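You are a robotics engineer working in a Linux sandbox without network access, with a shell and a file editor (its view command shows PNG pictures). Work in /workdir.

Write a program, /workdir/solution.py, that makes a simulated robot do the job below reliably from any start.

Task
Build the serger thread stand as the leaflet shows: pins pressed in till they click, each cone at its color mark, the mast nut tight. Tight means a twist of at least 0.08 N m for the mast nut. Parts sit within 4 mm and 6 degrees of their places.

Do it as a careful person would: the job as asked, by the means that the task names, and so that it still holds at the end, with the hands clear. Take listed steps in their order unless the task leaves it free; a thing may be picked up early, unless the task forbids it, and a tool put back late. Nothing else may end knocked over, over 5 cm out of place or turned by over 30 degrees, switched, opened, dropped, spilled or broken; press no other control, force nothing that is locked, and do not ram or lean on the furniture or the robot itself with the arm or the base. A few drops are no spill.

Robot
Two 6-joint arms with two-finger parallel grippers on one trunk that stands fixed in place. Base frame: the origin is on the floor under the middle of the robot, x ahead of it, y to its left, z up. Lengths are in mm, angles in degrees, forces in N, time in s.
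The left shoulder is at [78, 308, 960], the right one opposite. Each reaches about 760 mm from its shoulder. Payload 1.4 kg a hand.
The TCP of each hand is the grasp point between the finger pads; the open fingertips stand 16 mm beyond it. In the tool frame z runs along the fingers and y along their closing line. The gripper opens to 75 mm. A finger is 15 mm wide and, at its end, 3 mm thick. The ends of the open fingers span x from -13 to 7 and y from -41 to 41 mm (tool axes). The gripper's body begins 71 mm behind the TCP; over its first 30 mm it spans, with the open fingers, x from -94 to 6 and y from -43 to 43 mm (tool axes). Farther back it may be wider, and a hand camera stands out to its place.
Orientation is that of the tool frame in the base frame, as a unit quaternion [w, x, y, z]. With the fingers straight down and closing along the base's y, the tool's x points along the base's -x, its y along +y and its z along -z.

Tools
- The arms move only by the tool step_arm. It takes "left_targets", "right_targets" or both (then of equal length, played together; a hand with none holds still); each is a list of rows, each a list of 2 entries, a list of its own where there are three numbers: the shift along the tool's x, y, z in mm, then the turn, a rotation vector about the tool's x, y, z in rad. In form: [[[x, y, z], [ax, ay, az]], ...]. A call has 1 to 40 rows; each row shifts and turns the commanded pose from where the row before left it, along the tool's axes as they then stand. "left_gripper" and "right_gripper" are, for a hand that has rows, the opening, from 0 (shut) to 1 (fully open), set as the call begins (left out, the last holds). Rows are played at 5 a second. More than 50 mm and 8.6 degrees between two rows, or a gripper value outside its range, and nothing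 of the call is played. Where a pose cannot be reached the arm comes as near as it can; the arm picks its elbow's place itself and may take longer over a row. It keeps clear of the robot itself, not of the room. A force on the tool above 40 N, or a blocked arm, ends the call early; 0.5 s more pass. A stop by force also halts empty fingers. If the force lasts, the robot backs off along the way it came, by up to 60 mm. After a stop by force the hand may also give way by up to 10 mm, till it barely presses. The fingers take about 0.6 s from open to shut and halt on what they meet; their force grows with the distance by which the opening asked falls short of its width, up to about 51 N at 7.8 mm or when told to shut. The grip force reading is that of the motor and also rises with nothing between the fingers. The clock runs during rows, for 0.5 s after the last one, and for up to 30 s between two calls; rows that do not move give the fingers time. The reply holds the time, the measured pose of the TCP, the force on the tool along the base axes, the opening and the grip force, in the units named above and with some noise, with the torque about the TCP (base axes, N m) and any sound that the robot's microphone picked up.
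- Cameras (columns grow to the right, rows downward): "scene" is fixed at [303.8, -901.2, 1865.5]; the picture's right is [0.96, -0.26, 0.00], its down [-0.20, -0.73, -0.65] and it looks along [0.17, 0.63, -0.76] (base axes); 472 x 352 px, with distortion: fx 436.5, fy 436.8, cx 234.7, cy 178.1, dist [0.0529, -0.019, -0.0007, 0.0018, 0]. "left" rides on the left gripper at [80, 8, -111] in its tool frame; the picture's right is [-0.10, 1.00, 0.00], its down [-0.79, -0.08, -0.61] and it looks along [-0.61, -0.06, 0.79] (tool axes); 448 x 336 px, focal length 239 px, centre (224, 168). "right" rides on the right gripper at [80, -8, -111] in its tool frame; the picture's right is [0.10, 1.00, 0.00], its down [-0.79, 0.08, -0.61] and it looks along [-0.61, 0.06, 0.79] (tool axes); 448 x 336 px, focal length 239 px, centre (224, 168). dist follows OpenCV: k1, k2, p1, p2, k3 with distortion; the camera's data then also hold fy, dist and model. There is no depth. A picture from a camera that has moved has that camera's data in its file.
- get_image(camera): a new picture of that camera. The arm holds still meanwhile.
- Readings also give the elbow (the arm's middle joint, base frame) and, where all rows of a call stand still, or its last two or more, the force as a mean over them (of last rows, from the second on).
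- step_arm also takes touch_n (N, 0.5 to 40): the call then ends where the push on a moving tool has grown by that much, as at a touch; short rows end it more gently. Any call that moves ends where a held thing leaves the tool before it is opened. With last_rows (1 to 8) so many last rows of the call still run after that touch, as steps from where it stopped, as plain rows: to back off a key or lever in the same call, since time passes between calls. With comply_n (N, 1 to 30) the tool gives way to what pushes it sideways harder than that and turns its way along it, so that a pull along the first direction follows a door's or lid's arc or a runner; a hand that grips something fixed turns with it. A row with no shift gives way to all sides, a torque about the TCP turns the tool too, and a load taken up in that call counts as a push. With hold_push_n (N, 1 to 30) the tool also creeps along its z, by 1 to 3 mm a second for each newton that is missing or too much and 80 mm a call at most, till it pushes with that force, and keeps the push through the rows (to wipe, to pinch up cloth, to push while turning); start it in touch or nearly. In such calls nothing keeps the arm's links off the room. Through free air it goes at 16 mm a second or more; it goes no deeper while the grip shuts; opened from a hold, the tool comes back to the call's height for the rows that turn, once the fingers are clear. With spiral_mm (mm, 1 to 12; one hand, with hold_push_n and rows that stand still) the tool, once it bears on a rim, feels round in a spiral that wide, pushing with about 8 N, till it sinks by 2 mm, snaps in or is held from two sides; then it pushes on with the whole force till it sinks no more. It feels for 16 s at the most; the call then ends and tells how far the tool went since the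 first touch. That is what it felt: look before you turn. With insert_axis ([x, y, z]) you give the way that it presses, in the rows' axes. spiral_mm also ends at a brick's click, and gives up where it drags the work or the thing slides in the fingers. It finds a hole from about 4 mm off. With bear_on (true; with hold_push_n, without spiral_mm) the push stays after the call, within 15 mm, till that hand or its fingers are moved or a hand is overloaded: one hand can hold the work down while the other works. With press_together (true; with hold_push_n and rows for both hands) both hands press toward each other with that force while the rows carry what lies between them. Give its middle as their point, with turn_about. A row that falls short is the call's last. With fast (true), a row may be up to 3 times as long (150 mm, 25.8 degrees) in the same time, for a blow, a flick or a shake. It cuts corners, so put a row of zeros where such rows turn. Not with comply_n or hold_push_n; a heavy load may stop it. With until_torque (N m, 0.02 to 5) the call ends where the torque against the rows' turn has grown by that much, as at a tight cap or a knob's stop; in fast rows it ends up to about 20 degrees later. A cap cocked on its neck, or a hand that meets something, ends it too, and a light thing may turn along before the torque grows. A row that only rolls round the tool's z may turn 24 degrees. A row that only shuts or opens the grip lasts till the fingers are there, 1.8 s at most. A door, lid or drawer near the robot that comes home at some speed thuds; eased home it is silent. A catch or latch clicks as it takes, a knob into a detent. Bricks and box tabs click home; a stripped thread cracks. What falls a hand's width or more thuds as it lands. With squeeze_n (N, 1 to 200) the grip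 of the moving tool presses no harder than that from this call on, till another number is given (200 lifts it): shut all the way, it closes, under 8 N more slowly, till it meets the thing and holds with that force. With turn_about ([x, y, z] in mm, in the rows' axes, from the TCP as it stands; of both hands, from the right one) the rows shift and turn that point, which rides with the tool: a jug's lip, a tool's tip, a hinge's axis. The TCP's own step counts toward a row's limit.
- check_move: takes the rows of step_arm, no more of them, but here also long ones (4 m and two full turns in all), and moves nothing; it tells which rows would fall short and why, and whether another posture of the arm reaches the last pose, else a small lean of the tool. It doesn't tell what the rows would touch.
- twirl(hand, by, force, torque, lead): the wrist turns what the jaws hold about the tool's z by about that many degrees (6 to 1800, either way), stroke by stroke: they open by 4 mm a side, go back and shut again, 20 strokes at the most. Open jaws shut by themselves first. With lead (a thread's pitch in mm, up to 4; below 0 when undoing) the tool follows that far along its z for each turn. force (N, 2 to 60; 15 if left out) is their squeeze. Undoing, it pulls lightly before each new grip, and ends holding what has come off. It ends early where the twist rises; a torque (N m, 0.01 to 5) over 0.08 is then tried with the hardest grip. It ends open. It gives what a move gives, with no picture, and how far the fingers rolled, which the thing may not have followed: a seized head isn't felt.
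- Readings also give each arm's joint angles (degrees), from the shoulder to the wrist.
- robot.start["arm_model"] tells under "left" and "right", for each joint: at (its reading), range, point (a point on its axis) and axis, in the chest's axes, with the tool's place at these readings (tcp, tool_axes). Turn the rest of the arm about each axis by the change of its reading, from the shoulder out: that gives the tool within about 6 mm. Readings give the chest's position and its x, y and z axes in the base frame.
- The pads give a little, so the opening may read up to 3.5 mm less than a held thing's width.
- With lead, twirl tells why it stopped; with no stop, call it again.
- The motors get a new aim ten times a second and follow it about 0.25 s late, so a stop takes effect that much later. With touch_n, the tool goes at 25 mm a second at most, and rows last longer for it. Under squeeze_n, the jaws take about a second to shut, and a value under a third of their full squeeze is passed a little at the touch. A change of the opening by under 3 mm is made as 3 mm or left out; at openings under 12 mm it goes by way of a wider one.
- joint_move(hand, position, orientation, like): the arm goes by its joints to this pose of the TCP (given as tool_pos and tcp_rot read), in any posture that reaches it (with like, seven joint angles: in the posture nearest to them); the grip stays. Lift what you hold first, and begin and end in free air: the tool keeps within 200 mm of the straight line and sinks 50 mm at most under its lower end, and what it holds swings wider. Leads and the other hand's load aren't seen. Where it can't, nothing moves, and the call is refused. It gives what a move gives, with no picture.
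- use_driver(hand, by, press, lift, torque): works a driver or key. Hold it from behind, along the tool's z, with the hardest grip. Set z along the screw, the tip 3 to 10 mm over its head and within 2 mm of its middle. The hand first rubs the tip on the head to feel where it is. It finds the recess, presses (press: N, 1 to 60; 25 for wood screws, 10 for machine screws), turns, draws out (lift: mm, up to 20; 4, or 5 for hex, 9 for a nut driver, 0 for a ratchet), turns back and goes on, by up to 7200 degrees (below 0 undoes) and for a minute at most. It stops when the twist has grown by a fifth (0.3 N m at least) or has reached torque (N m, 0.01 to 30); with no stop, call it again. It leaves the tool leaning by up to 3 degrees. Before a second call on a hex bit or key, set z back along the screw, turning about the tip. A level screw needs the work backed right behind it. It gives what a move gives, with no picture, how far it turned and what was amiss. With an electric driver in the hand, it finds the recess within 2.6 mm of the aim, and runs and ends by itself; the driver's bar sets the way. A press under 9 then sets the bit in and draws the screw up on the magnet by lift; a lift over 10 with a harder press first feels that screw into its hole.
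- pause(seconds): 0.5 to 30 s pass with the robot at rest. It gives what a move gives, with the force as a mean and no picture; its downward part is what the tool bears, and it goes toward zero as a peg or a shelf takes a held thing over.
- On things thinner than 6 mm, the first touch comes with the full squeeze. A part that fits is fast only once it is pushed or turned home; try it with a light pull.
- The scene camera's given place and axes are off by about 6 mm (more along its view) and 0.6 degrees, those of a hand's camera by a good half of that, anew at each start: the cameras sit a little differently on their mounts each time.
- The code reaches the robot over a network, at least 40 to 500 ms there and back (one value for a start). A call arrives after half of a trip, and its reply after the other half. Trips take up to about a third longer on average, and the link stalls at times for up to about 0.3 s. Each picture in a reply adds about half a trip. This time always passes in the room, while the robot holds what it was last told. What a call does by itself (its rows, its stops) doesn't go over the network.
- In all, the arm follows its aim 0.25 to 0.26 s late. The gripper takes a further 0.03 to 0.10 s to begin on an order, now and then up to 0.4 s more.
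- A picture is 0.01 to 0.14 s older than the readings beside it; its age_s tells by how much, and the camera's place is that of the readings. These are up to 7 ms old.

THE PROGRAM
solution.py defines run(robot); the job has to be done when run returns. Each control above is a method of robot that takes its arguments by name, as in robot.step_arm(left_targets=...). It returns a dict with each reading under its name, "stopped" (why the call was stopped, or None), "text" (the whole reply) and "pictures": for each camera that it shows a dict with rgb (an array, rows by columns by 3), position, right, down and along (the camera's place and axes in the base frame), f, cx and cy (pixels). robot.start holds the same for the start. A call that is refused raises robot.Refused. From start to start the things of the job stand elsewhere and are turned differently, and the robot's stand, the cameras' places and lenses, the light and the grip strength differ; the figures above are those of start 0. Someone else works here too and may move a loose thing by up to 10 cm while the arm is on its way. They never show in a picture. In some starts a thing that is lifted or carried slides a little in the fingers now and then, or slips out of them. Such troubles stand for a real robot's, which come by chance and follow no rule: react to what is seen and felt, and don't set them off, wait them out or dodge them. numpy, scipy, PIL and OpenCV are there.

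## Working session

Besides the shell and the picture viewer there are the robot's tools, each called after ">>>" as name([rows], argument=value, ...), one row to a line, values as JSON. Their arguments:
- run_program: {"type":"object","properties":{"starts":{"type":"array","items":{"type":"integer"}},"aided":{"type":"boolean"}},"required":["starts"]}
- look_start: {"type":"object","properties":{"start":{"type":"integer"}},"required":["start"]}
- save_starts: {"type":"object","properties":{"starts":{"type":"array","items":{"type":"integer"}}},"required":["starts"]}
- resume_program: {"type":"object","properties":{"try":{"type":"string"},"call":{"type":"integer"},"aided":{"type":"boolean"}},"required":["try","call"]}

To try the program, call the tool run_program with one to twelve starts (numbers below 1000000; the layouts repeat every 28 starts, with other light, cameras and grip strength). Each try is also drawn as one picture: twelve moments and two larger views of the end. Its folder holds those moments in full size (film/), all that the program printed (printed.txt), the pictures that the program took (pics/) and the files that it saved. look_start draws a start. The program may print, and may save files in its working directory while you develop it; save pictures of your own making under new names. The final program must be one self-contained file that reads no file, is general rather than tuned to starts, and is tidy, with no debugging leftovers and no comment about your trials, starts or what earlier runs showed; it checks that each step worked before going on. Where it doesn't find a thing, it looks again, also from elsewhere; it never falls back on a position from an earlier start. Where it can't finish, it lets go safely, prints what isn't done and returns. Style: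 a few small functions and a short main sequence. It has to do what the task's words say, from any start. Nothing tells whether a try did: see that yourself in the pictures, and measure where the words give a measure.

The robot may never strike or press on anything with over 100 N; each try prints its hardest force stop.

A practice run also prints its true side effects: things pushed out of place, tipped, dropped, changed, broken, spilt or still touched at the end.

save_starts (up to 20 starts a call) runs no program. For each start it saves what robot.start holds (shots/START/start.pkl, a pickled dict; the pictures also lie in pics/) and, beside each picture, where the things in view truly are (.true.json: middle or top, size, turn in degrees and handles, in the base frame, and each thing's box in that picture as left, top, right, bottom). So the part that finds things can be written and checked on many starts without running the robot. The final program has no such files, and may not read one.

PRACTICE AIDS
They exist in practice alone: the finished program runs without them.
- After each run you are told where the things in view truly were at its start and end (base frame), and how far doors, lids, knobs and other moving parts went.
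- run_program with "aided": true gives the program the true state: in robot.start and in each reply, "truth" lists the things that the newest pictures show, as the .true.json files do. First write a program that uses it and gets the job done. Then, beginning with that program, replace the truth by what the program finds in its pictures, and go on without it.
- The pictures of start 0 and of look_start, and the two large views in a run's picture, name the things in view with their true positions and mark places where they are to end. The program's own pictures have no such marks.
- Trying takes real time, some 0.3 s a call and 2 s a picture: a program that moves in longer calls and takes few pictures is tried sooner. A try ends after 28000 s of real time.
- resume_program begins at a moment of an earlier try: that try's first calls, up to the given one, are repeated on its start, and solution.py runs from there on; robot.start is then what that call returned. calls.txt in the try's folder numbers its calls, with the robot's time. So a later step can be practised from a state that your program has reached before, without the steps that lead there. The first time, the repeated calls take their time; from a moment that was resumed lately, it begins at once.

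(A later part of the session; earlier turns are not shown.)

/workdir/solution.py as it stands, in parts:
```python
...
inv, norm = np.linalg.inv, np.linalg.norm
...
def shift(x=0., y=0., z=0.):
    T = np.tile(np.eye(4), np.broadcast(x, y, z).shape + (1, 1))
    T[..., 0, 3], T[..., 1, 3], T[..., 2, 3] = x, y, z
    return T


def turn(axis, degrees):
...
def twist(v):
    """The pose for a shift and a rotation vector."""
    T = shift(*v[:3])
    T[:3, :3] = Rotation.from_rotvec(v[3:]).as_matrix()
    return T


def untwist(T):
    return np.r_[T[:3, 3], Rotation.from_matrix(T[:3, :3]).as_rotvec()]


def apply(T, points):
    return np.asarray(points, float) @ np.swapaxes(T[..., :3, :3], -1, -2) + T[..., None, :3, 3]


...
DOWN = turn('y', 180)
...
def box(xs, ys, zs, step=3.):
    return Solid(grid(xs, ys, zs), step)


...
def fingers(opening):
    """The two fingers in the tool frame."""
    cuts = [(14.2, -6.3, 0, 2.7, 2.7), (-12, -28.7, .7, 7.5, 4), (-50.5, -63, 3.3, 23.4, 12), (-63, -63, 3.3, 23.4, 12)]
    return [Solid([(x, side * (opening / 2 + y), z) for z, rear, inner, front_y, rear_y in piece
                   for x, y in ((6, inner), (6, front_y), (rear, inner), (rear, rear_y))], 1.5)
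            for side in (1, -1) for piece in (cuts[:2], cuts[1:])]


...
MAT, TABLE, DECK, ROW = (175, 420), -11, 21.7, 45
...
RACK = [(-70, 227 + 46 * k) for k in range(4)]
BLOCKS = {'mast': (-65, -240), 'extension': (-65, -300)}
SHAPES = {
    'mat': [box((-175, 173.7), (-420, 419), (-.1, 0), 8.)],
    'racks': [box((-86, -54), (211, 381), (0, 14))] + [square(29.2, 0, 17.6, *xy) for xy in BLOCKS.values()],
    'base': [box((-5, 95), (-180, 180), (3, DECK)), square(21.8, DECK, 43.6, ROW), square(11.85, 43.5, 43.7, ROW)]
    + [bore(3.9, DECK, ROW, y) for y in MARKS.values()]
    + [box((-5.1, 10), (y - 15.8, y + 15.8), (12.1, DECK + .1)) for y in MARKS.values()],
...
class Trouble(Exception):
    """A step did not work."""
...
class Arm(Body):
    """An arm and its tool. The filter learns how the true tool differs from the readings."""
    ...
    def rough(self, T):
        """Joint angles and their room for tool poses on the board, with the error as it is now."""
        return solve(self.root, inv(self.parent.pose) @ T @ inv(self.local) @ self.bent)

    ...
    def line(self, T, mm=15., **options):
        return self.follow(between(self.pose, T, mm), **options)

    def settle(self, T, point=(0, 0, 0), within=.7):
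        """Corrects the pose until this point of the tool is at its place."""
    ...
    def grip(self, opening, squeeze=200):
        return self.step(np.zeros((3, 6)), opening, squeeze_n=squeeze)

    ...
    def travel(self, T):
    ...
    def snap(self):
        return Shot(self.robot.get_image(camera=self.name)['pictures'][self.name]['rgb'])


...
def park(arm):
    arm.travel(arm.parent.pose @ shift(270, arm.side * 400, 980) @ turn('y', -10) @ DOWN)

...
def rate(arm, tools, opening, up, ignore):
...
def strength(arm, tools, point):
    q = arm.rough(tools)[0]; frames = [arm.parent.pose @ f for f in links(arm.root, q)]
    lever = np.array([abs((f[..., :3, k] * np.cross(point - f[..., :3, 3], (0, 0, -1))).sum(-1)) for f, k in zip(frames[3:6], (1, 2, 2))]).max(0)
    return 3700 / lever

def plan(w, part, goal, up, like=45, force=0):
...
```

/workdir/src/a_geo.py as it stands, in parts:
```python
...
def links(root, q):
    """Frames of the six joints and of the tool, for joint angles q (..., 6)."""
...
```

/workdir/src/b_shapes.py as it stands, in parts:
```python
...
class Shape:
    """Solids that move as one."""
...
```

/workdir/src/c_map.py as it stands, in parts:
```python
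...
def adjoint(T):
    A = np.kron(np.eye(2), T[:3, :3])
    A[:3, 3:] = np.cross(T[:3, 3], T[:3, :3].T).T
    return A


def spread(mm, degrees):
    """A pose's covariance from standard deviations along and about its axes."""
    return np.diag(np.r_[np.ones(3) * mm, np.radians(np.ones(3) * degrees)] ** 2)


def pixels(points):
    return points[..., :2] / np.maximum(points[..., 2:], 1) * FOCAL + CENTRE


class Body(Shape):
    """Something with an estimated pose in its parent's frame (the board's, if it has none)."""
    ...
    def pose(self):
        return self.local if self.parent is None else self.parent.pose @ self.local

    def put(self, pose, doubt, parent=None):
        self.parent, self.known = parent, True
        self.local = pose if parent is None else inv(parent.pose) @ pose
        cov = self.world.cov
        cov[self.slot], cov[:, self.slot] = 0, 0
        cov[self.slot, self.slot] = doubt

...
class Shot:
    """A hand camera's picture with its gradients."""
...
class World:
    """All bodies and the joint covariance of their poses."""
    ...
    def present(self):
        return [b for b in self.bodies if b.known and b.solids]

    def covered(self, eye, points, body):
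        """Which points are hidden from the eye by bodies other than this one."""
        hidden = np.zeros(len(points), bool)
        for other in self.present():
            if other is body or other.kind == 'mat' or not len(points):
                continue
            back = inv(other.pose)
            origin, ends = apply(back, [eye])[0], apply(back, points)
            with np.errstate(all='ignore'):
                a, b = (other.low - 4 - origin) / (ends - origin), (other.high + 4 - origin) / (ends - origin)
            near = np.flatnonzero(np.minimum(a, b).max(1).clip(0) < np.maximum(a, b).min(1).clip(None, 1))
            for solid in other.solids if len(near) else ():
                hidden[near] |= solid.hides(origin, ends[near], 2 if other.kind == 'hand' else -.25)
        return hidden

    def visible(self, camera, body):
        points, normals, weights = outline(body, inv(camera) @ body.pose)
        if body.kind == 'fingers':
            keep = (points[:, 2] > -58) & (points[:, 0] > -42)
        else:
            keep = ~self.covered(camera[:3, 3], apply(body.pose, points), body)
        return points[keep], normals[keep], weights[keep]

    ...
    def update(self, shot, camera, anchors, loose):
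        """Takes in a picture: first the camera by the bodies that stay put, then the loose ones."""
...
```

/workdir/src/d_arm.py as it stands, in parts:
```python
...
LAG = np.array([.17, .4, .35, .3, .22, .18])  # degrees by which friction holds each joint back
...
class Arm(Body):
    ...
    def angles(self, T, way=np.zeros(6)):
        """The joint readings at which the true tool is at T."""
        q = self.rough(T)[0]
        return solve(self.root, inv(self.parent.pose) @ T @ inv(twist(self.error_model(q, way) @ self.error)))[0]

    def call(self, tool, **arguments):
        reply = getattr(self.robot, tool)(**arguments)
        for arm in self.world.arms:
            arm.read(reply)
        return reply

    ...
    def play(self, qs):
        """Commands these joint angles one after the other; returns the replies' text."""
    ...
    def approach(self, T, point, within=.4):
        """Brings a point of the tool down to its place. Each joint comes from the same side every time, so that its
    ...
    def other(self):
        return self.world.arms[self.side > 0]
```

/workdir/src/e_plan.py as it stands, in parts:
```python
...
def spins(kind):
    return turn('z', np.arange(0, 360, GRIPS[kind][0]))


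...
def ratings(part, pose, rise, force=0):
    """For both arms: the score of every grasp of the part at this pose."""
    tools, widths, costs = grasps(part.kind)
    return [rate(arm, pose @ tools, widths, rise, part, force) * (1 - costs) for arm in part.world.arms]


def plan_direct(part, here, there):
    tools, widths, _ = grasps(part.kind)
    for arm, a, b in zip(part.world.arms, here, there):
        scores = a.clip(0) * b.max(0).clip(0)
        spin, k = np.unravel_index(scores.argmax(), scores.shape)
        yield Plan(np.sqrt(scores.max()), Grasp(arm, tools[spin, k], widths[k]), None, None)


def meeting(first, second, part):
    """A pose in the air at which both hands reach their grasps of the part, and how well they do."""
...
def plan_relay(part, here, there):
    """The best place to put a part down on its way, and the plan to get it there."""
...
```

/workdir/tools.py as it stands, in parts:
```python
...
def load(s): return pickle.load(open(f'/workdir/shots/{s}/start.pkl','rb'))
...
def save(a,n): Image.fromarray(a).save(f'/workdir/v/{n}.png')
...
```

```bash
cd /workdir
cat > src/f_do.py <<'E'


# ---------------------------------------------------------------- handling

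# How a part goes on: how far above its seat it meets its mate, the sink that proves that it is in, the force
# for feeling that, the greatest force for pressing it home, and by how many degrees it is turned to and fro.
Fit = namedtuple('Fit', 'rim sink probe press yaw')
FITS = {'pin': Fit(12, 4.5, 7, 34, 0), 'holder': Fit(80, 8, 2, 4, 0), 'cone': Fit(76, 8, 2, 5, 0),
        'mast': Fit(22, 7, 4, 12, 2), 'extension': Fit(20, 7, 4, 12, 2), 'bar': Fit(22, 16, 3, 8, 3),
        'nut': Fit(10, 0, 2, 3, 0)}
TRIES = [(0, 0)] + [(r * np.cos(a), r * np.sin(a)) for r, n in ((1.4, 6), (2.8, 10)) for a in np.arange(n) * 2 * np.pi / n]


def look(arm, *loose):
    """Takes a picture and updates the map. What the fingers hold may have slid between them."""
    world, shot = arm.world, arm.snap()
    held = [a.load for a in world.arms if a.load]
    for part in held:
        A = adjoint(inv(part.local))
        world.cov[part.slot, part.slot] += A @ spread((1.2, .1, 1.2), (.2, 1.5, .2)) @ A.T
    loose = list(dict.fromkeys([*held, *loose]))
    world.update(shot, arm.camera, [b for b in world.fixed + world.parts if b.known and b not in loose], loose)
    return shot


def seize(grasp, part):
    """Closes in on a part, looking on the way, and grips it."""
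    arm = grasp.arm
    arm.grip(min(grasp.width + SPARE, 75))
    arm.travel(part.pose @ grasp.tool @ shift(z=-55))
    for back in (20, 0):
        look(arm, part)
        arm.line(part.pose @ grasp.tool @ shift(z=-back))
        arm.settle(part.pose @ grasp.tool @ shift(z=-back))
    look(arm, part)
    arm.settle(part.pose @ grasp.tool, 1.5)
    arm.grip(0)
    if abs(arm.opening + 1 - grasp.width) > 4.5:
        raise Trouble('missed the ' + part.kind)


def hold(arm, part):
    part.put(part.pose, spread(1.2, 1.5), arm)
    arm.load = part


def let_go(arm):
    arm.grip(min(arm.opening + SPARE, 75))
    arm.load, arm.trim = None, np.zeros(6)
    arm.line(arm.pose @ shift(z=-50))


def fetch(part, how):
    """Picks a part up and, if the plan says so, hands it over. Returns the arm that holds it."""
    arm = how.first.arm
    arm.other.park()
    seize(how.first, part)
    hold(arm, part)
    arm.line(shift(z=35) @ arm.pose, 7)
    look(arm)
    if how.second:
        arm.travel(how.meeting @ inv(part.local))
        look(arm)
        seize(how.second, part)
        hold(arm.other, part)
        let_go(arm)
        arm.park()
        arm = arm.other
        look(arm)
    return arm


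def best_spin(arm, pose, rise, force=0):
    """Of the poses that are the same for the held part, the one that suits the arm best."""
    part = arm.load
    poses = pose @ spins(part.kind)
    scores = rate(arm, poses @ inv(part.local), np.full(len(poses), arm.opening), rise, part, force)
    if scores.max() <= 0:
        raise Trouble('cannot bring the %s to its place' % part.kind)
    return inv(pose) @ poses[scores.argmax()]


class Mating:
    """The moves that put a held part onto or into its host."""

    def __init__(self, arm, host, seat):
        self.arm, self.part, self.host, self.fit = arm, arm.load, host, FITS[arm.load.kind]
        self.seat, self.offset = seat @ best_spin(arm, host.pose @ seat, self.fit.rim + 10, self.fit.press), (0, 0)

    def tool(self, height, lean=(0, 0, 0)):
        rim = self.host.pose @ self.seat @ shift(*self.offset, self.fit.rim)
        return rim @ twist(np.r_[0, 0, 0, np.radians(lean)]) @ shift(z=height - self.fit.rim) @ inv(self.part.local)

    def height(self):
        return (inv(self.host.pose @ self.seat) @ self.part.pose)[2, 3]

    def hover(self):
        self.arm.approach(self.tool(self.fit.rim + 4), self.part.local[:3, 3])

    def push(self, heights, force, rock=0.):
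        """Pushes the part to these heights, rocking it by some degrees."""
        a = np.arange(len(heights)) * np.pi / 3
        leans = np.c_[np.cos(a), np.sin(a), self.fit.yaw * np.sin(a * .75)] * rock
        leans[-1] = 0
        point = (self.host.pose @ self.seat)[:3, 3] + (0, 0, self.fit.rim)
        force = min(force, strength(self.arm, self.arm.rough(self.tool(0))[0], point))
        return self.arm.push([self.tool(h, lean) for h, lean in zip(heights, leans)], force, point)

    def engage(self):
        """Feels for the hole at the spot that the camera gives, then around it."""
        rim, sink = self.fit.rim, self.fit.sink
        self.arm.travel(self.tool(rim + 25))
        look(self.arm, self.host)
        self.arm.line(self.tool(rim + 12))
        for k, self.offset in enumerate(TRIES):
            if k % 4 == 0:
                self.hover()
                look(self.arm, self.host)
            self.hover()
            self.push(np.arange(rim + 2, rim - max(sink - 4, 2) - 1, -2), 0)
            self.push(np.linspace(rim - max(sink - 4, 2), rim - sink - 3, 10), self.fit.probe, .7)
            if self.height() < rim - sink:
                return
        raise Trouble('the %s does not go on' % self.part.kind)

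    def lower(self):
        """Slides the part down, and presses until it clicks or is home."""
        before = np.inf
        while 8 < self.height() < before - 1.5:
            before = self.height()
            self.push(np.linspace(before, max(before - 20, 0), 8), self.fit.probe, .4)
        for force in np.r_[np.arange(10, self.fit.press, 5), [self.fit.press] * 3]:
            text = self.push([max(self.height() - 4, 0)] * 14, force, 1.2)
            if 'snap' in text or self.part.kind != 'pin' and self.height() < 2.5:
                self.push([self.height()] * 5, 0)
                return
        self.push([self.height()] * 5, 0)
        raise Trouble('the %s does not go home' % self.part.kind)


def put_down(arm, rest):
    part = arm.load
    rest = rest @ best_spin(arm, rest, 30)
    arm.travel(shift(z=30) @ rest @ inv(part.local))
    look(arm)
    arm.line(shift(z=12) @ rest @ inv(part.local))
    arm.approach(shift(z=5) @ rest @ inv(part.local), part.local[:3, 3], 1.5)
    arm.push([shift(z=z) @ rest @ inv(part.local) for z in (3, 1, 0, -1, -2, -2)], 1, rest[:3, 3])
    part.put(rest, spread((3, 3, .5), 2))
    let_go(arm)
    look(arm, part)


def bring(parts, goal):
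    """Gets the handiest of these parts into a hand that can take it to the goal."""
    fit = FITS[parts[0].kind]
    there = ratings(parts[0], goal, fit.rim + 10, fit.press)
    options = [(part, ratings(part, part.pose, 30)) for part in parts]
    part, here = max(options, key=lambda o: max(p.score for p in plan_direct(*o, there)) + .2 * np.max(o[1]))
    how = plan(part, here, there)
    if how.score < .6 and (how.score < .3 or part.kind in ('holder', 'cone')):
        score, first, rest = plan_relay(part, here, there)
        if score > how.score + .12:
            put_down(fetch(part, first), rest)
            how = plan(part, ratings(part, part.pose, 30), there)
    if how.score <= 0:
        raise Trouble('cannot reach the ' + part.kind)
    return fetch(part, how)


def install(parts, host, seat):
    arm = bring(parts, host.pose @ seat)
    part, mating = arm.load, Mating(arm, host, seat)
    mating.engage()
    mating.lower()
    part.put(host.pose @ mating.seat, spread(.7, .7))
    let_go(arm)
    look(arm, part)
    part.done = True
    return part
E
cat > src/x_dbg.py <<'E'


# ---- development only
import pickle, time, sys, types, glob, os, traceback
from PIL import Image
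np.set_printoptions(precision=2, suppress=True, linewidth=200)
NAMES = {'cone holder': 'holder', 'serger cone': 'cone', 'spool pin': 'pin', 'steel mast': 'mast', 'mast extension': 'extension',
         'thread guide bar': 'bar', 'mast nut': 'nut'}
COUNT = [0]
def deg(T):
    return untwist(T) * [1, 1, 1, 57.3, 57.3, 57.3]
def overlay(world, shot, tag=''):
    im = cv2.resize(shot.rgb, None, fx=2, fy=2, interpolation=cv2.INTER_CUBIC)
    for b in world.present():
        if b.kind in ('hand', 'ground', 'leaflet'): continue
        p = world.visible(shot.pose, b)[0]
        for u, v in (pixels(apply(inv(shot.pose) @ b.pose, p)) + .5) * 2 - .5:
            cv2.circle(im, (int(u * 16), int(v * 16)), 9, (255, 0, 0) if b.parent is None else (0, 255, 0), -1, cv2.LINE_AA, 4)
    im = np.ascontiguousarray(im[::-1, ::-1]); cv2.putText(im, '%d %s' % (COUNT[0], tag), (5, 25), 0, .8, (255, 255, 0), 2)
    Image.fromarray(im).save('o%03d.jpg' % COUNT[0], quality=88); COUNT[0] += 1
E
cat > src/x_log.py <<'E'

class Proxy:
    def __init__(self, robot, n=0): self._r, self.start, self.Refused, self.n, self.last = robot, robot.start, robot.Refused, n, robot.start
    def __getattr__(self, k):
        def f(**a):
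            r = getattr(self._r, k)(**a); self.n += 1
            if 't' in r: self.last = r
            odd = [l for l in r['text'].split('\n') if k != 'get_image' and not l.startswith(('left', 'right', 'chest', 't:', 'stops so', 'stopped in', 'truth')) and l.strip()]
            if odd or r.get('stopped'): print('      #%d %s: %s | %s' % (self.n, k, r.get('stopped'), ' '.join(odd)[:300]))
            return r
        return f

class Pick(pickle.Pickler):
    def persistent_id(self, o):
        if isinstance(o, Proxy): return 'robot'
        if isinstance(o, type) and globals().get(o.__name__) is o: return 'class ' + o.__name__
def checkpoint(w, tag):
    n = w.arms[0].robot.n
    with open('ck%04d.pkl' % n, 'wb') as f: Pick(f).dump((w, COUNT[0]))
    print('CHECKPOINT', n, tag, 't', w.arms[0].robot.last['t'])
def restore(robot, folder, n):
    proxy = Proxy(robot, n)
    class U(pickle.Unpickler):
        def persistent_load(self, k): return proxy if k == 'robot' else globals()[k[6:]]
    w, COUNT[0] = U(open('/workdir/runs/%s/ck%04d.pkl' % (folder, n), 'rb')).load()
    return w

def wrap(owner, name, after=None, before=None):
    get = (lambda: owner[name]) if isinstance(owner, dict) else (lambda: getattr(owner, name))
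    f = get()
    def g(*a, **k):
        s = before(*a, **k) if before else None
        r = f(*a, **k)
        if after: after(r, s, *a, **k)
        return r
    if isinstance(owner, dict): owner[name] = g
    else: setattr(owner, name, g)

def _look(shot, s, arm, *loose):
    w = arm.world; bs = list(dict.fromkeys(w.fixed + list(loose) + [a.load for a in w.arms if a.load]))
    print('  look', COUNT[0], '#%d' % arm.robot.n, arm.name, 'tool', deg(inv(s[0]) @ arm.pose), ' '.join('%s %.2f' % (b.kind, b.match) for b in bs if b.match is not None),
          *['| %s %s' % (b.kind, deg(inv(s[1][b]) @ b.local)) for b in bs if b not in w.fixed and b in s[1]])
    overlay(w, shot, arm.name)
wrap(globals(), 'look', _look, lambda arm, *l: (arm.pose, {b: b.local for b in arm.world.parts}))
def _rel(m): return deg(inv(m.host.pose @ m.seat) @ m.part.pose)
wrap(Mating, 'hover', lambda r, s, m: print('    hover', np.array(m.offset), _rel(m), 'calls', m.arm.robot.n - s, 'trim', m.arm.trim), lambda m: m.arm.robot.n)
wrap(Mating, 'push', lambda r, s, m, h, f, rock=0: print('    push #%d to %.1f with %.0f:' % (m.arm.robot.n, h[-1], f), _rel(m), 'F', m.arm.force, 'open', m.arm.opening))
wrap(globals(), 'seize', lambda r, s, g, p: print('   seized', p.kind, 'width', g.arm.opening, 'of', g.width, 'miss', deg(inv(p.pose @ g.tool) @ g.arm.pose)))
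def _gr(g, p): return '%s at %s dir %s w %.0f' % (g.arm.name, g.tool[:3, 3].round(), g.tool[:3, 2], g.width) if g else ''
wrap(globals(), 'fetch', None, lambda p, how: print(' fetch', p.kind, p.pose[:3, 3].round(), 'score %.2f' % how.score, _gr(how.first, p), '->', _gr(how.second, p), '' if how.meeting is None else how.meeting[:3, 3].round()))
wrap(globals(), 'put_down', None, lambda arm, rest: print(' put down at', rest[:3, 3]))
E
cat > src/x_exp.py <<'E'

def setup(robot):
    robot = Proxy(robot); w = World(); tr = robot.start['truth']
    m = [t for t in tr if t['name'] == 'steel mast'][0]['centre']; w.o = o = np.array([m[0] + 65, m[1] + 240, 751.])
    w.trunk = Body(w, 'trunk', shift(*-o), spread(3, .3))
    w.arms = [Arm(w, robot, w.trunk, n) for n in ('left', 'right')]
    w.fixed = [Body(w, k, shift(), spread(0, 0)) for k in ('mat', 'racks', 'base')]
    g = Body(w, 'ground', shift(), spread(0, 0)); Shape.__init__(g, [box((-205, 600), (-700, 700), (-60, TABLE), 500), box((-175, 175), (-420, 420), (-60, -.2), 500), box((-100-o[0], 165-o[0]), (-460-o[1], 460-o[1]), (-200, 110), 500)])
    g = Body(w, 'leaflet', shift(), spread(0, 0)); Shape.__init__(g, [box((230, 600), (-400, 220), (TABLE, 300), 500)])
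    w.parts = []; seen = set()
    for t in tr:
        k = NAMES.get(t['name'])
        if k in (None, 'pin', 'extension') or (k, tuple(t['centre'])) in seen: continue
        seen.add((k, tuple(t['centre']))); h = Shape(SHAPES[k]).high[2]; c = t['centre'] - o
        T = shift(*c) @ turn('z', t['yaw'] + 90 if k == 'bar' else 0)
        if k == 'cone' and t['tilt'] > 5: T = T @ turn('z', (t['yaw'] % 180) - 90)
        if t['tilt'] > 5: T = T @ (turn('y', t['tilt']) if c[0] > 170 else turn('x', t['tilt']))
        w.parts.append(Body(w, k, T @ shift(z=-h / 2), spread((.7, .7, .3), (.1, .1, 1 if k == 'bar' else .1) if t['tilt'] < 5 else 4)))
    w.parts += [Body(w, 'pin', shift(*xy, 2), spread(.3, .3)) for xy in RACK] + [Body(w, 'extension', shift(*BLOCKS['extension']), spread(.3, .3))]
    for arm in w.arms:
        f = Body(w, 'fingers', shift(), spread(0, 0), arm); Shape.__init__(f, fingers(75))
        s = Shot(robot.start['pictures'][arm.name]['rgb'])
        for _ in range(2): w.update(s, arm.camera, [f], [])
        f.known = False
    for arm in w.arms:
        s = arm.side
        for tg, tilt in (((0, s * 230, 0), 15), ((30, s * 120, 0), 30)):
            for d in (300, 260, 220):
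                T = aimed(arm, tg, d + 40, tilt)
                if arm.rough(T)[1] > 4: break
            else: continue
            arm.travel(T); look(arm)
        arm.park()
    return w

def aimed(arm, target, dist=260, tilt=25, dyaw=0):
    root = (arm.parent.pose @ arm.root)[:3, 3]; yaw = np.degrees(np.arctan2(target[1] - root[1], target[0] - root[0])) + dyaw
    R = turn('z', yaw) @ turn('y', -tilt) @ DOWN @ arm.camera.local
    R[:3, 3] = np.array(target) - R[:3, :3] @ (0, -.25 * dist, dist)
    return R @ inv(arm.camera.local)

def todo(w, k): return [p for p in w.parts if p.kind == k and not p.done]
def get(w, k): return [p for p in w.parts if p.kind == k][0]
E
cat > src/x_run.py <<'E'

def run(robot):
    w = setup(robot); base = w.fixed[2]
    try:
        mast = install(todo(w, 'mast'), base, shift(ROW, 0, 22)); checkpoint(w, 'mast')
        ext = install(todo(w, 'extension'), mast, shift(z=90)); checkpoint(w, 'ext')
        install(todo(w, 'bar'), ext, inv(ext.pose) @ shift(*ext.pose[:3, 3]) @ shift(z=89.8)); checkpoint(w, 'bar')
    except Trouble: traceback.print_exc(file=sys.stdout)
E
sed -i "s/if other is body or other.kind == 'mat' or not len(points)/if other is body or other.kind in ('mat', 'ground', 'leaflet') or not len(points)/" src/c_map.py
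cat > build.sh <<'E'
#!/bin/bash
cd /workdir; cat src/[a-e]_*.py src/f_*.py "$@" > solution.py; python -m py_compile solution.py
E
./build.sh src/x_dbg.py src/x_log.py src/x_exp.py src/x_run.py
```

```text
(no output)
```

>>> run_program(starts=[25,0], aided=true)

```text
start 25: the program ran to its end; ended at 273 s after 143 calls; force stops 0; side effects: stand lower is still touched; picture: runs/013_start25/film.png
truly, at the start (base frame, mm): cone holder middle [424.0, -295.0, 768.0], turned -30.0 degrees; serger cone middle [552.0, 295.0, 803.0], turned 115.0 degrees; cone holder middle [260.0, -104.0, 768.0], turned -33.0 degrees; serger cone middle [455.0, 310.0, 803.0], turned 110.0 degrees; cone holder middle [520.0, -275.0, 768.0], turned -90.0 degrees; serger cone middle [497.0, 215.0, 803.0], turned 179.0 degrees; cone holder middle [520.0, -367.0, 768.0], turned -90.0 degrees; serger cone middle [425.0, 233.0, 803.0], turned -90.0 degrees; steel mast middle [350.0, -260.0, 806.0], turned -90.0 degrees; mast extension middle [350.0, -320.0, 807.0], turned -90.0 degrees; thread guide bar middle [345.0, -20.0, 757.0], turned -89.0 degrees; spool pin middle [345.0, 345.0, 799.0], turned -90.0 degrees; spool pin middle [345.0, 299.0, 799.0], turned -90.0 degrees; spool pin middle [345.0, 253.0, 799.0], turned -90.0 degrees; spool pin middle [345.0, 207.0, 799.0], turned -90.0 degrees; mast nut middle [369.0, -366.0, 759.0], turned 5.0 degrees
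truly, at the end (base frame, mm): cone holder middle [424.0, -295.0, 768.0], turned -30.0 degrees; serger cone middle [552.0, 295.0, 803.0], turned 115.0 degrees; cone holder middle [260.0, -104.0, 768.0], turned -33.0 degrees; serger cone middle [455.0, 310.0, 803.0], turned 110.0 degrees; cone holder middle [520.0, -275.0, 768.0], turned -90.0 degrees; serger cone middle [497.0, 215.0, 803.0], turned 179.0 degrees; cone holder middle [520.0, -367.0, 768.0], turned -90.0 degrees; serger cone middle [425.0, 233.0, 803.0], turned -90.0 degrees; steel mast middle [464.0, -32.0, 850.0], turned -91.0 degrees; mast extension middle [350.0, -320.0, 807.0], turned -90.0 degrees; thread guide bar middle [345.0, -20.0, 757.0], turned -88.0 degrees; spool pin middle [345.0, 299.0, 799.0], turned -90.0 degrees; spool pin middle [345.0, 253.0, 799.0], turned -90.0 degrees; spool pin middle [345.0, 207.0, 799.0], turned -90.0 degrees; mast nut middle [369.0, -366.0, 759.0], turned 5.0 degrees; thread stand base middle [460.0, -20.0, 773.0], turned -90.0 degrees
23  0.16]
    push #105 to 20.0 with 0: [-1.86  1.72 24.45  0.23 -0.24  0.02] F [6.  4.3 6.4] open 17.8
    push #106 to 12.0 with 4: [-1.64  2.15 24.85  0.4  -0.35 -0.09] F [ 2.8  1.5 10.4] open 17.8
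    hover [-2.8  0. ] [-2.7  -1.34 27.55 -0.1   0.   -0.13] calls 4 trim [ 0.14 -0.79  0.63 -0.43 -0.08 -0.08]
  look 12 #111 right tool [ 0. -0.  0. -0.  0.  0.]  | mast [ 0. -0.  0. -0. -0. -0.]
    hover [-2.8  0. ] [-2.66 -1.91 26.15 -0.08  0.11 -0.35] calls 4 trim [ 0.28 -0.81  0.25 -0.08 -0.15  0.04]
    push #116 to 20.0 with 0: [-1.9   0.14 24.25  0.24 -0.35 -0.09] F [4.2 2.9 4.4] open 17.8
    push #117 to 12.0 with 4: [-1.51  1.07 25.15  0.41 -0.58 -0.2 ] F [ 3.6  1.3 10.4] open 17.8
    hover [-2.27 -1.65] [-4.62 -2.14 24.65 -0.02  0.23  0.23] calls 4 trim [ 0.22 -0.49 -0.63  0.43 -0.07  0.08]
    push #122 to 20.0 with 0: [-2.3  -0.57 24.35  0.09  0.    0.24] F [2.2 0.9 3. ] open 17.8
    push #123 to 12.0 with 4: [-1.51  0.32 24.75  0.51 -0.23 -0.08] F [2.7 1.5 9.4] open 17.8
    hover [-0.87 -2.66] [-0.22 -1.36 28.75  0.24 -0.13 -0.09] calls 4 trim [ 0.28 -0.41  0.01  0.16 -0.22  0.15]
    push #128 to 20.0 with 0: [-0.56 -2.06 23.55  0.24 -0.24 -0.09] F [-5.5 -4.2  0.4] open 17.8
    push #129 to 12.0 with 4: [ 0.13 -1.54 24.65  0.4  -0.47 -0.09] F [ 1.6  2.2 10.1] open 17.8
    hover [ 0.87 -2.66] [-0.32 -1.98 25.85  0.01  0.23 -0.11] calls 4 trim [ 0.19 -0.34 -0.41  0.43 -0.24 -0.04]
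    push #134 to 20.0 with 0: [ 0.2  -1.98 23.75  0.01 -0.   -0.11] F [-7.3 -4.9  0.1] open 17.8
    push #135 to 12.0 with 4: [ 1.12 -1.5  24.95  0.5  -0.47  0.04] F [7.  4.5 9.9] open 17.8
    hover [ 2.27 -1.65] [ 1.84 -2.04 25.45 -0.24  0.11  0.09] calls 4 trim [ 0.29 -0.63 -0.11  0.23 -0.08  0.16]
  look 13 #140 right tool [ 0.  0.  0.  0.  0. -0.]  | mast [ 0. -0.  0. -0. -0. -0.]
    hover [ 2.27 -1.65] [ 2.26 -1.42 25.95  0.13 -0.11 -0.1 ] calls 1 trim [ 0.29 -0.39 -0.57  0.57 -0.1   0.08]
    push #142 to 20.0 with 0: [ 1.68 -1.56 24.05  0.24 -0.13 -0.09] F [0.9 0.4 0.6] open 17.8
    push #143 to 12.0 with 4: [ 2.33 -0.92 24.95  0.28 -0.34 -0.1 ] F [3.4 1.9 8.4] open 17.8
Traceback (most recent call last):
  File "solution.py", line 1111, in run
    mast = install(todo(w, 'mast'), base, shift(ROW, 0, 22)); checkpoint(w, 'mast')
  File "solution.py", line 986, in install
    mating.engage()
    ~~~~~~~~~~~~~^^
  File "solution.py", line 936, in engage
    raise Trouble('the %s does not go on' % self.part.kind)
<run_path>.Trouble: the mast does not go on

start 0: the program ran to its end; ended at 254 s after 146 calls; force stops 0; side effects: stand lower is still touched; picture: runs/013_start0/film.png
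truly, at the start (base frame, mm): cone holder middle [580.0, -275.0, 768.0], turned -90.0 degrees; serger cone middle [688.0, 341.0, 803.0], turned -170.0 degrees; cone holder middle [406.0, -315.0, 768.0], turned -63.0 degrees; serger cone middle [575.0, 325.0, 803.0], turned -90.0 degrees; cone holder middle [670.0, -275.0, 768.0], turned -90.0 degrees; serger cone middle [665.0, 233.0, 803.0], turned -90.0 degrees; cone holder middle [671.0, -379.0, 768.0], turned -176.0 degrees; serger cone middle [575.0, 233.0, 803.0], turned -90.0 degrees; steel mast middle [500.0, -260.0, 806.0], turned -90.0 degrees; mast extension middle [500.0, -320.0, 807.0], turned -90.0 degrees; thread guide bar middle [447.0, -44.0, 757.0], turned 79.0 degrees; spool pin middle [495.0, 345.0, 799.0], turned -90.0 degrees; spool pin middle [495.0, 299.0, 799.0], turned -90.0 degrees; spool pin middle [495.0, 253.0, 799.0], turned -90.0 degrees; spool pin middle [495.0, 207.0, 799.0], turned -90.0 degrees; mast nut middle [520.0, -449.0, 754.0], turned 36.0 degrees
truly, at the end (base frame, mm): cone holder middle [580.0, -275.0, 768.0], turned -90.0 degrees; serger cone middle [688.0, 341.0, 803.0], turned -170.0 degrees; cone holder middle [406.0, -315.0, 768.0], turned -63.0 degrees; serger cone middle [575.0, 325.0, 803.0], turned -90.0 degrees; cone holder middle [670.0, -275.0, 768.0], turned -90.0 degrees; serger cone middle [665.0, 233.0, 803.0], turned -90.0 degrees; cone holder middle [671.0, -379.0, 768.0], turned -176.0 degrees; serger cone middle [575.0, 233.0, 803.0], turned -90.0 degrees; steel mast middle [615.0, -25.0, 850.0], turned -89.0 degrees; mast extension middle [500.0, -320.0, 807.0], turned -90.0 degrees; thread guide bar middle [447.0, -44.0, 757.0], turned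 79.0 degrees; spool pin middle [495.0, 345.0, 799.0], turned -90.0 degrees; spool pin middle [495.0, 299.0, 799.0], turned -90.0 degrees; spool pin middle [495.0, 253.0, 799.0], turned -90.0 degrees; spool pin middle [495.0, 207.0, 799.0], turned -90.0 degrees; mast nut middle [520.0, -449.0, 754.0], turned 36.0 degrees
04 -0.24 -0.05]
    push #107 to 20.0 with 0: [-1.44  2.55 24.15  0.1  -0.26  0.05] F [-0.6 -0.8 -0.2] open 18.0
    push #108 to 12.0 with 4: [ 0.97  1.98 25.49  0.1  -0.87 -0.31] F [5.7 5.9 7.3] open 18.0
    hover [-2.8  0. ] [-3.3  -0.88 24.25 -0.2  -0.    0.16] calls 4 trim [-0.08 -0.69 -0.06 -0.23 -0.21  0.01]
  look 12 #113 right tool [-0. -0.  0.  0.  0.  0.]  | mast [-0. -0.  0. -0. -0.  0.]
    hover [-2.8  0. ] [-2.7   0.9  27.35  0.    0.   -0.  ] calls 4 trim [-0.16 -0.61  0.06 -0.39  0.01 -0.07]
    push #118 to 20.0 with 0: [-0.83  1.46 23.95  0.26 -0.41 -0.01] F [2.1 1.1 0.6] open 18.0
    push #119 to 12.0 with 4: [ 1.59  1.88 24.8   0.1  -1.03 -0.32] F [0.9 1.6 9.1] open 18.0
    hover [-2.27 -1.65] [-2.85 -2.35 24.15 -0.1   0.1  -0.05] calls 4 trim [-0.21 -0.72 -0.14 -0.4  -0.02 -0.11]
    push #124 to 20.0 with 0: [-1.24 -1.33 24.15  0.05 -0.26 -0.11] F [4.  2.2 0.9] open 18.0
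    push #125 to 12.0 with 4: [ 2.48 -0.85 25.6   0.   -1.24 -0.11] F [6.4 3.7 7.1] open 18.0
    hover [-0.87 -2.66] [-1.25 -2.63 25.75  0.05 -0.1  -0.11] calls 2 trim [-0.27 -0.6  -0.38 -0.05  0.21 -0.02]
    push #128 to 20.0 with 0: [ 1.27 -2.34 24.55  0.26 -0.41 -0.01] F [ 0.7  0.9 -0.3] open 18.0
    push #129 to 12.0 with 4: [ 3.23  0.62 25.81  0.41 -1.13 -0.18] F [4.3 4.4 7.8] open 18.0
    hover [ 0.87 -2.66] [ 0.95 -1.05 25.85  0.1   0.1   0.05] calls 4 trim [-0.34 -0.87  0.23 -0.32 -0.08 -0.19]
    push #134 to 20.0 with 0: [ 2.52 -0.27 24.55  0.52 -0.51  0.23] F [10.2  7.   0.9] open 18.0
    push #135 to 12.0 with 4: [ 3.86 -1.41 25.19  0.11 -0.72 -0.06] F [0.6 1.2 7.7] open 18.0
    hover [ 2.27 -1.65] [ 1.34 -2.56 24.15 -0.12  0.26 -0.3 ] calls 4 trim [-0.2  -0.85  0.19 -0.5   0.09 -0.03]
  look 13 #140 right tool [ 0.  0.  0.  0.  0. -0.]  | mast [-0. -0.  0. -0. -0.  0.]
    hover [ 2.27 -1.65] [ 3.6  -1.3  25.55  0.    0.    0.  ] calls 4 trim [-0.21 -1.01  0.35 -0.38  0.02  0.06]
    push #145 to 20.0 with 0: [ 5.52 -0.04 24.45  0.26 -0.51 -0.01] F [5.7 3.8 1.4] open 18.0
    push #146 to 12.0 with 4: [ 6.67  1.42 25.92  0.35 -1.39 -0.33] F [6.9 3.9 7.5] open 18.0
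Traceback (most recent call last):
  File "solution.py", line 1111, in run
    mast = install(todo(w, 'mast'), base, shift(ROW, 0, 22)); checkpoint(w, 'mast')
  File "solution.py", line 986, in install
    mating.engage()
    ~~~~~~~~~~~~~^^
  File "solution.py", line 936, in engage
    raise Trouble('the %s does not go on' % self.part.kind)
<run_path>.Trouble: the mast does not go on
```

```bash
cd /workdir
sed -i 's/^        return np.where(a > 0, np.where(b > 0, 2, t), 0).max(1) < np.where((a <= 0) \& (b > 0), t, 1).min(1)/        enter, leave = np.where(a > 0, np.where(b > 0, 2, t), 0).max(1), np.where((a <= 0) \& (b > 0), t, 1).min(1)\n        return (enter < leave) \& (a.max() > 0)/' src/b_shapes.py; grep -n -A6 "def hides" src/b_shapes.py
cat > src/x_run.py <<'E'

def run(robot):
    w = setup(robot); arm = w.arms[1]
    T = shift(ROW, 0, 150) @ turn('z', 30) @ turn('y', -40) @ DOWN
    arm.travel(T); goal = arm.angles(T)
    down = goal - arm.angles(shift(z=7) @ T); way = np.where(down > -.1, 1., -1.); print('down', down)
    P0 = links(arm.root, goal)[-1][:3, 3]
    def trial(name, qs, n=7, pause=False):
        out = []; qq = []
        for i in range(n):
            arm.play(qs); out.append(arm.reading[:3, 3] - P0); qq.append(arm.q - goal)
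            if pause and i == n - 1:
                for _ in range(2): arm.call('pause', seconds=2); print('   after pause', arm.reading[:3, 3] - P0 - out[-1])
        out = np.array(out); print(name, 'mean', out.mean(0), 'sd', out.std(0), 'q mean', np.mean(qq, 0), 'sd', np.std(qq, 0)); print('   ', *out)
    run_ = way * np.maximum(abs(down), .5)
    trial('A', goal + np.outer((-1, -1, 1, 1, 1), way * LAG) - np.outer((1, 1, .6, .25, 0), run_), pause=True)
    run_ = way * np.maximum(abs(down), 1.5)
    trial('B', goal + way * LAG - np.outer((1, 1.5, 1.5, 1.5, 1.2, 1, .8, .6, .4, .2, 0), run_), pause=True)
    trial('B2', goal + way * LAG - np.outer((1, 1.5, 1.5, 1.5, 1.2, 1, .8, .6, .5, .4, .3, .2, .15, .1, .05, 0, 0), run_))
    k = np.arange(20); osc = (-1.) ** (k // 2) * (1 - k / 19)
    trial('C', goal + np.outer(osc, way * LAG * 3), pause=True)
    osc = (-1.) ** k * (1 - k / 19)
    trial('C2', goal + np.outer(osc, way * LAG * 4))
    for rep in range(3):
        arm.play([goal - way, goal - way, goal]); cmd = goal.copy(); print('D', end=' ')
        for i in range(8):
            print(arm.reading[:3, 3] - P0, end=' '); cmd += .7 * (goal - arm.q); arm.play([cmd])
        print()
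    for j in range(6):
        print('sweep', j, end=' '); arm.play([goal - np.eye(6)[j] * 2] * 2)
        for v in np.r_[np.arange(-.8, .81, .2), np.arange(.6, -.81, -.2)]:
            arm.play([goal + np.eye(6)[j] * v]); print('%.2f' % (arm.q - goal)[j], end=' ')
        print()
E
./build.sh src/x_dbg.py src/x_log.py src/x_exp.py src/x_run.py
```

```text
26:    def hides(self, eye, points, margin):
27-        a = self.planes[:, :3] @ eye + self.planes[:, 3] - margin
28-        b = points @ self.planes[:, :3].T + self.planes[:, 3] - margin
29-        t = a / (a - b + 1e-12)
30-        enter, leave = np.where(a > 0, np.where(b > 0, 2, t), 0).max(1), np.where((a <= 0) & (b > 0), t, 1).min(1)
31-        return (enter < leave) & (a.max() > 0)
32-
```

>>> run_program(starts=[25], aided=true)

```text
start 25: the program ran to its end; ended at 333 s after 189 calls; force stops 0; side effects: none; picture: runs/014_start25/film.png
truly, at the start (base frame, mm): cone holder middle [424.0, -295.0, 768.0], turned -30.0 degrees; serger cone middle [552.0, 295.0, 803.0], turned 115.0 degrees; cone holder middle [260.0, -104.0, 768.0], turned -33.0 degrees; serger cone middle [455.0, 310.0, 803.0], turned 110.0 degrees; cone holder middle [520.0, -275.0, 768.0], turned -90.0 degrees; serger cone middle [497.0, 215.0, 803.0], turned 179.0 degrees; cone holder middle [520.0, -367.0, 768.0], turned -90.0 degrees; serger cone middle [425.0, 233.0, 803.0], turned -90.0 degrees; steel mast middle [350.0, -260.0, 806.0], turned -90.0 degrees; mast extension middle [350.0, -320.0, 807.0], turned -90.0 degrees; thread guide bar middle [345.0, -20.0, 757.0], turned -89.0 degrees; spool pin middle [345.0, 345.0, 799.0], turned -90.0 degrees; spool pin middle [345.0, 299.0, 799.0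], turned -90.0 degrees; spool pin middle [345.0, 253.0, 799.0], turned -90.0 degrees; spool pin middle [345.0, 207.0, 799.0], turned -90.0 degrees; mast nut middle [369.0, -366.0, 759.0], turned 5.0 degrees
truly, at the end (base frame, mm): cone holder middle [424.0, -295.0, 768.0], turned -30.0 degrees; serger cone middle [552.0, 295.0, 803.0], turned 115.0 degrees; cone holder middle [260.0, -104.0, 768.0], turned -33.0 degrees; serger cone middle [455.0, 310.0, 803.0], turned 110.0 degrees; cone holder middle [520.0, -275.0, 768.0], turned -90.0 degrees; serger cone middle [497.0, 215.0, 803.0], turned 179.0 degrees; cone holder middle [520.0, -367.0, 768.0], turned -90.0 degrees; serger cone middle [425.0, 233.0, 803.0], turned -90.0 degrees; steel mast middle [350.0, -260.0, 806.0], turned -90.0 degrees; mast extension middle [350.0, -320.0, 807.0], turned -90.0 degrees; thread guide bar middle [345.0, -20.0, 757.0], turned -89.0 degrees; spool pin middle [345.0, 345.0, 799.0], turned -90.0 degrees; spool pin middle [345.0, 299.0, 799.0], turned -90.0 degrees; spool pin middle [345.0, 253.0, 799.0], turned -90.0 degrees; spool pin middle [345.0, 207.0, 799.0], turned -90.0 degrees; mast nut middle [369.0, -366.0, 759.0], turned 5.0 degrees
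9  0.06  0.22 -0.27 -0.07  0.09] sd [0.1  0.07 0.3  0.24 0.19 0.15]
    [0.7  1.04 0.57] [-0.4   0.64 -1.43] [-0.1  -0.56 -1.73] [-1.2  -0.26 -2.43] [-0.8   0.34 -1.53] [-1.6   0.84 -1.43] [-0.7   0.74 -1.23]
   after pause [ 0.2  0.1 -0.3]
   after pause [ 0.2  0.1 -0.3]
B mean [-0.92 -0.1  -2.02] sd [0.4  0.27 0.61] q mean [ 0.1  -0.03  0.56 -0.57 -0.12 -0.04] sd [0.04 0.07 0.17 0.22 0.07 0.06]
    [-0.7   0.04 -1.93] [-1.9  -0.36 -1.73] [-0.8   0.34 -1.33] [-0.9  -0.46 -1.83] [-0.8  -0.16 -2.93] [-0.7  -0.26 -2.93] [-0.7   0.14 -1.43]
B2 mean [-0.65  0.39 -2.49] sd [0.8  0.49 1.16] q mean [ 0.06  0.13  0.41 -0.53  0.12 -0.19] sd [0.1  0.12 0.21 0.23 0.13 0.13]
    [-1.    1.04 -3.13] [-1.5  -0.16 -4.43] [-1.9   0.84 -3.23] [-0.6   0.54 -1.83] [ 0.5  -0.06 -2.63] [-0.1   0.74 -0.73] [ 0.   -0.26 -1.43]
   after pause [0. 0. 0.]
   after pause [0. 0. 0.]
C mean [ 0.13  0.49 -1.22] sd [0.42 0.63 0.67] q mean [ 0.02  0.25 -0.14  0.02  0.1  -0.2 ] sd [0.07 0.06 0.19 0.2  0.12 0.1 ]
    [-0.2  -0.26 -1.23] [ 0.5   0.74 -1.03] [ 0.8  -0.16 -1.93] [ 0.2   1.14 -0.13] [ 0.   -0.26 -2.33] [-0.6   0.94 -1.03] [ 0.2   1.24 -0.83]
C2 mean [-0.65  1.33 -0.5 ] sd [0.78 0.44 1.24] q mean [ 0.15  0.23 -0.34  0.35  0.06 -0.02] sd [0.07 0.12 0.19 0.2  0.06 0.08]
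    [1.2  1.54 0.97] [-1.    1.74 -1.93] [-1.    0.84 -1.73] [-1.2   1.84 -1.23] [-0.6   1.64 -0.23] [-1.2   0.64 -0.93] [-0.8   1.04  1.57]
D [1.9  1.04 5.77] [-0.4   0.64  1.17] [-0.3   0.84  0.27] [-0.2   0.54  0.07] [-0.9  -0.16 -1.63] [-0.9  -0.96 -2.63] [-0.7  -1.06 -2.33] [0.3  0.74 0.57] 
D [ 1.6  -0.06  6.57] [0.4  1.24 0.97] [-0.9   0.54 -1.33] [-0.9   0.54 -1.33] [-0.5   0.24 -2.33] [-0.6   0.34 -2.23] [-0.8  -0.26 -2.23] [ 0.1   0.04 -0.23] 
D [ 1.8  -1.26  3.07] [-0.8   1.44  0.47] [-0.6   0.94 -0.63] [-0.6   0.64 -0.53] [-0.1  -0.56 -1.03] [-0.5   0.24 -0.63] [ 0.8   1.14 -0.03] [-0.3   0.64 -1.23] 
sweep 0 -0.81 -0.55 -0.36 -0.06 0.13 0.26 0.52 0.79 0.91 0.76 0.63 0.47 0.44 0.15 -0.24 -0.36 -0.45 
sweep 1 -1.25 -0.79 -0.75 -0.36 -0.11 0.22 0.20 0.40 0.54 0.54 0.51 0.51 0.53 0.52 0.29 0.23 -0.22 
sweep 2 -1.65 -1.40 -1.06 -1.07 -0.45 -0.29 -0.31 0.18 0.25 -0.20 -0.10 -0.27 -0.94 -0.69 -0.99 -1.08 -1.14 
sweep 3 -0.63 -0.22 -0.20 0.53 0.63 0.73 0.83 0.81 1.09 1.20 1.16 0.84 0.79 0.34 0.30 0.28 0.38 
sweep 4 -1.11 -0.66 -0.59 -0.19 -0.31 -0.21 0.15 0.11 0.44 0.56 0.54 0.33 0.21 0.20 0.21 -0.25 -0.56 
sweep 5 -0.87 -0.87 -0.87 -0.26 -0.25 -0.25 0.42 0.38 0.38 0.38 0.38 0.26 0.23 0.02 -0.26 -0.23 -0.23
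```

```bash
cd /workdir; cat runs/014_start25/printed.txt
```

```text
  look 0 #3 left tool [ 0.28 -1.6  -0.9   1.25 -1.35 -2.13] mat 0.92 racks 0.89 base 0.92
  look 1 #5 left tool [ 1.19 -1.44 -0.31 -0.05  0.08  0.33] mat 0.88 racks 0.82 base 0.92
  look 2 #9 right tool [-1.86  0.78  3.01 -1.79  2.47  0.99] mat 0.89 racks 0.75 base 0.90
  look 3 #11 right tool [ 3.44 -4.24  3.75  0.27  0.26 -0.11] mat 0.77 racks 0.68 base 0.91
down [ 0.    0.52  0.94 -1.46 -0.    0.  ]
   after pause [ 0.  -0.1  0.1]
   after pause [ 0.  -0.1  0.1]
A mean [-0.58  0.4  -1.32] sd [0.7  0.55 0.85] q mean [ 0.09  0.06  0.22 -0.27 -0.07  0.09] sd [0.1  0.07 0.3  0.24 0.19 0.15]
    [0.7  1.04 0.57] [-0.4   0.64 -1.43] [-0.1  -0.56 -1.73] [-1.2  -0.26 -2.43] [-0.8   0.34 -1.53] [-1.6   0.84 -1.43] [-0.7   0.74 -1.23]
   after pause [ 0.2  0.1 -0.3]
   after pause [ 0.2  0.1 -0.3]
B mean [-0.92 -0.1  -2.02] sd [0.4  0.27 0.61] q mean [ 0.1  -0.03  0.56 -0.57 -0.12 -0.04] sd [0.04 0.07 0.17 0.22 0.07 0.06]
    [-0.7   0.04 -1.93] [-1.9  -0.36 -1.73] [-0.8   0.34 -1.33] [-0.9  -0.46 -1.83] [-0.8  -0.16 -2.93] [-0.7  -0.26 -2.93] [-0.7   0.14 -1.43]
B2 mean [-0.65  0.39 -2.49] sd [0.8  0.49 1.16] q mean [ 0.06  0.13  0.41 -0.53  0.12 -0.19] sd [0.1  0.12 0.21 0.23 0.13 0.13]
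    [-1.    1.04 -3.13] [-1.5  -0.16 -4.43] [-1.9   0.84 -3.23] [-0.6   0.54 -1.83] [ 0.5  -0.06 -2.63] [-0.1   0.74 -0.73] [ 0.   -0.26 -1.43]
   after pause [0. 0. 0.]
   after pause [0. 0. 0.]
C mean [ 0.13  0.49 -1.22] sd [0.42 0.63 0.67] q mean [ 0.02  0.25 -0.14  0.02  0.1  -0.2 ] sd [0.07 0.06 0.19 0.2  0.12 0.1 ]
    [-0.2  -0.26 -1.23] [ 0.5   0.74 -1.03] [ 0.8  -0.16 -1.93] [ 0.2   1.14 -0.13] [ 0.   -0.26 -2.33] [-0.6   0.94 -1.03] [ 0.2   1.24 -0.83]
C2 mean [-0.65  1.33 -0.5 ] sd [0.78 0.44 1.24] q mean [ 0.15  0.23 -0.34  0.35  0.06 -0.02] sd [0.07 0.12 0.19 0.2  0.06 0.08]
    [1.2  1.54 0.97] [-1.    1.74 -1.93] [-1.    0.84 -1.73] [-1.2   1.84 -1.23] [-0.6   1.64 -0.23] [-1.2   0.64 -0.93] [-0.8   1.04  1.57]
D [1.9  1.04 5.77] [-0.4   0.64  1.17] [-0.3   0.84  0.27] [-0.2   0.54  0.07] [-0.9  -0.16 -1.63] [-0.9  -0.96 -2.63] [-0.7  -1.06 -2.33] [0.3  0.74 0.57] 
D [ 1.6  -0.06  6.57] [0.4  1.24 0.97] [-0.9   0.54 -1.33] [-0.9   0.54 -1.33] [-0.5   0.24 -2.33] [-0.6   0.34 -2.23] [-0.8  -0.26 -2.23] [ 0.1   0.04 -0.23] 
D [ 1.8  -1.26  3.07] [-0.8   1.44  0.47] [-0.6   0.94 -0.63] [-0.6   0.64 -0.53] [-0.1  -0.56 -1.03] [-0.5   0.24 -0.63] [ 0.8   1.14 -0.03] [-0.3   0.64 -1.23] 
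sweep 0 -0.81 -0.55 -0.36 -0.06 0.13 0.26 0.52 0.79 0.91 0.76 0.63 0.47 0.44 0.15 -0.24 -0.36 -0.45 
sweep 1 -1.25 -0.79 -0.75 -0.36 -0.11 0.22 0.20 0.40 0.54 0.54 0.51 0.51 0.53 0.52 0.29 0.23 -0.22 
sweep 2 -1.65 -1.40 -1.06 -1.07 -0.45 -0.29 -0.31 0.18 0.25 -0.20 -0.10 -0.27 -0.94 -0.69 -0.99 -1.08 -1.14 
sweep 3 -0.63 -0.22 -0.20 0.53 0.63 0.73 0.83 0.81 1.09 1.20 1.16 0.84 0.79 0.34 0.30 0.28 0.38 
sweep 4 -1.11 -0.66 -0.59 -0.19 -0.31 -0.21 0.15 0.11 0.44 0.56 0.54 0.33 0.21 0.20 0.21 -0.25 -0.56 
sweep 5 -0.87 -0.87 -0.87 -0.26 -0.25 -0.25 0.42 0.38 0.38 0.38 0.38 0.26 0.23 0.02 -0.26 -0.23 -0.23 
```

```bash
cd /workdir
cat > src/x_run.py <<'E'

def run(robot):
    w = setup(robot); arm = w.arms[1]
    T = shift(ROW, 0, 150) @ turn('z', 30) @ turn('y', -40) @ DOWN
    arm.travel(T); goal = arm.angles(T)
    down = goal - arm.angles(shift(z=7) @ T); way = np.where(down > -.1, 1., -1.); print('down', down)
    P0 = links(arm.root, goal)[-1][:3, 3]
    def trial(name, qs, n=12):
        out = []; qq = []; jj = []
        for i in range(n):
            arm.play(qs); out.append(arm.reading[:3, 3] - P0); qq.append(arm.q - goal); jj.append(arm.joints)
        out = np.array(out); print(name, 'mean', out.mean(0), 'sd', out.std(0), 'q sd', np.std(qq, 0), 'joint sd', np.std(jj, 0))
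    run_ = way * np.maximum(abs(down), .5)
    trial('A', goal + np.outer((-1, -1, 1, 1, 1), way * LAG) - np.outer((1, 1, .6, .25, 0), run_))
    trial('E', goal + np.outer((-1, -1, -1, 1), way * LAG) - np.outer((1, 1, 1, 0), run_))
    run_ = way * np.maximum(abs(down), 1.5)
    trial('E2', goal + way * LAG - np.outer((1.5, 1.5, 1.5, 0), run_))
    trial('B', goal + way * LAG - np.outer((1, 1.5, 1.5, 1.5, 1.2, 1, .8, .6, .4, .2, 0), run_))
    trial('V', goal + np.outer((-1, -1, 1, 1, 1), down.clip(-1, 1) * LAG) - np.outer((1.5, 1.5, 1, .5, 0), down))
    trial('still', [goal] * 2)
    for i in range(3):
        r = arm.call('pause', seconds=.5); print(r['right_tool_pos'], r['right_tcp_rot'], r['right_joint angles'])
    arm.play([goal - np.eye(6)[5] * 2] * 2)
    for v in np.r_[np.arange(-1.5, 1.51, .15), np.arange(1.5, -1.51, -.15)]:
        arm.play([goal + np.eye(6)[5] * v]); print('%.2f:%.1f' % (v, arm.joints[6] - goal[5]), end=' ')
    print()
    for v in np.r_[np.arange(-1, 1.01, .1), np.arange(1, -1.01, -.1)]:
        arm.play([goal + np.eye(6)[0] * v]); print('%.2f:%.2f' % (v, arm.q[0] - goal[0]), end=' ')
E
./build.sh src/x_dbg.py src/x_log.py src/x_exp.py src/x_run.py
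```

```text
(no output)
```

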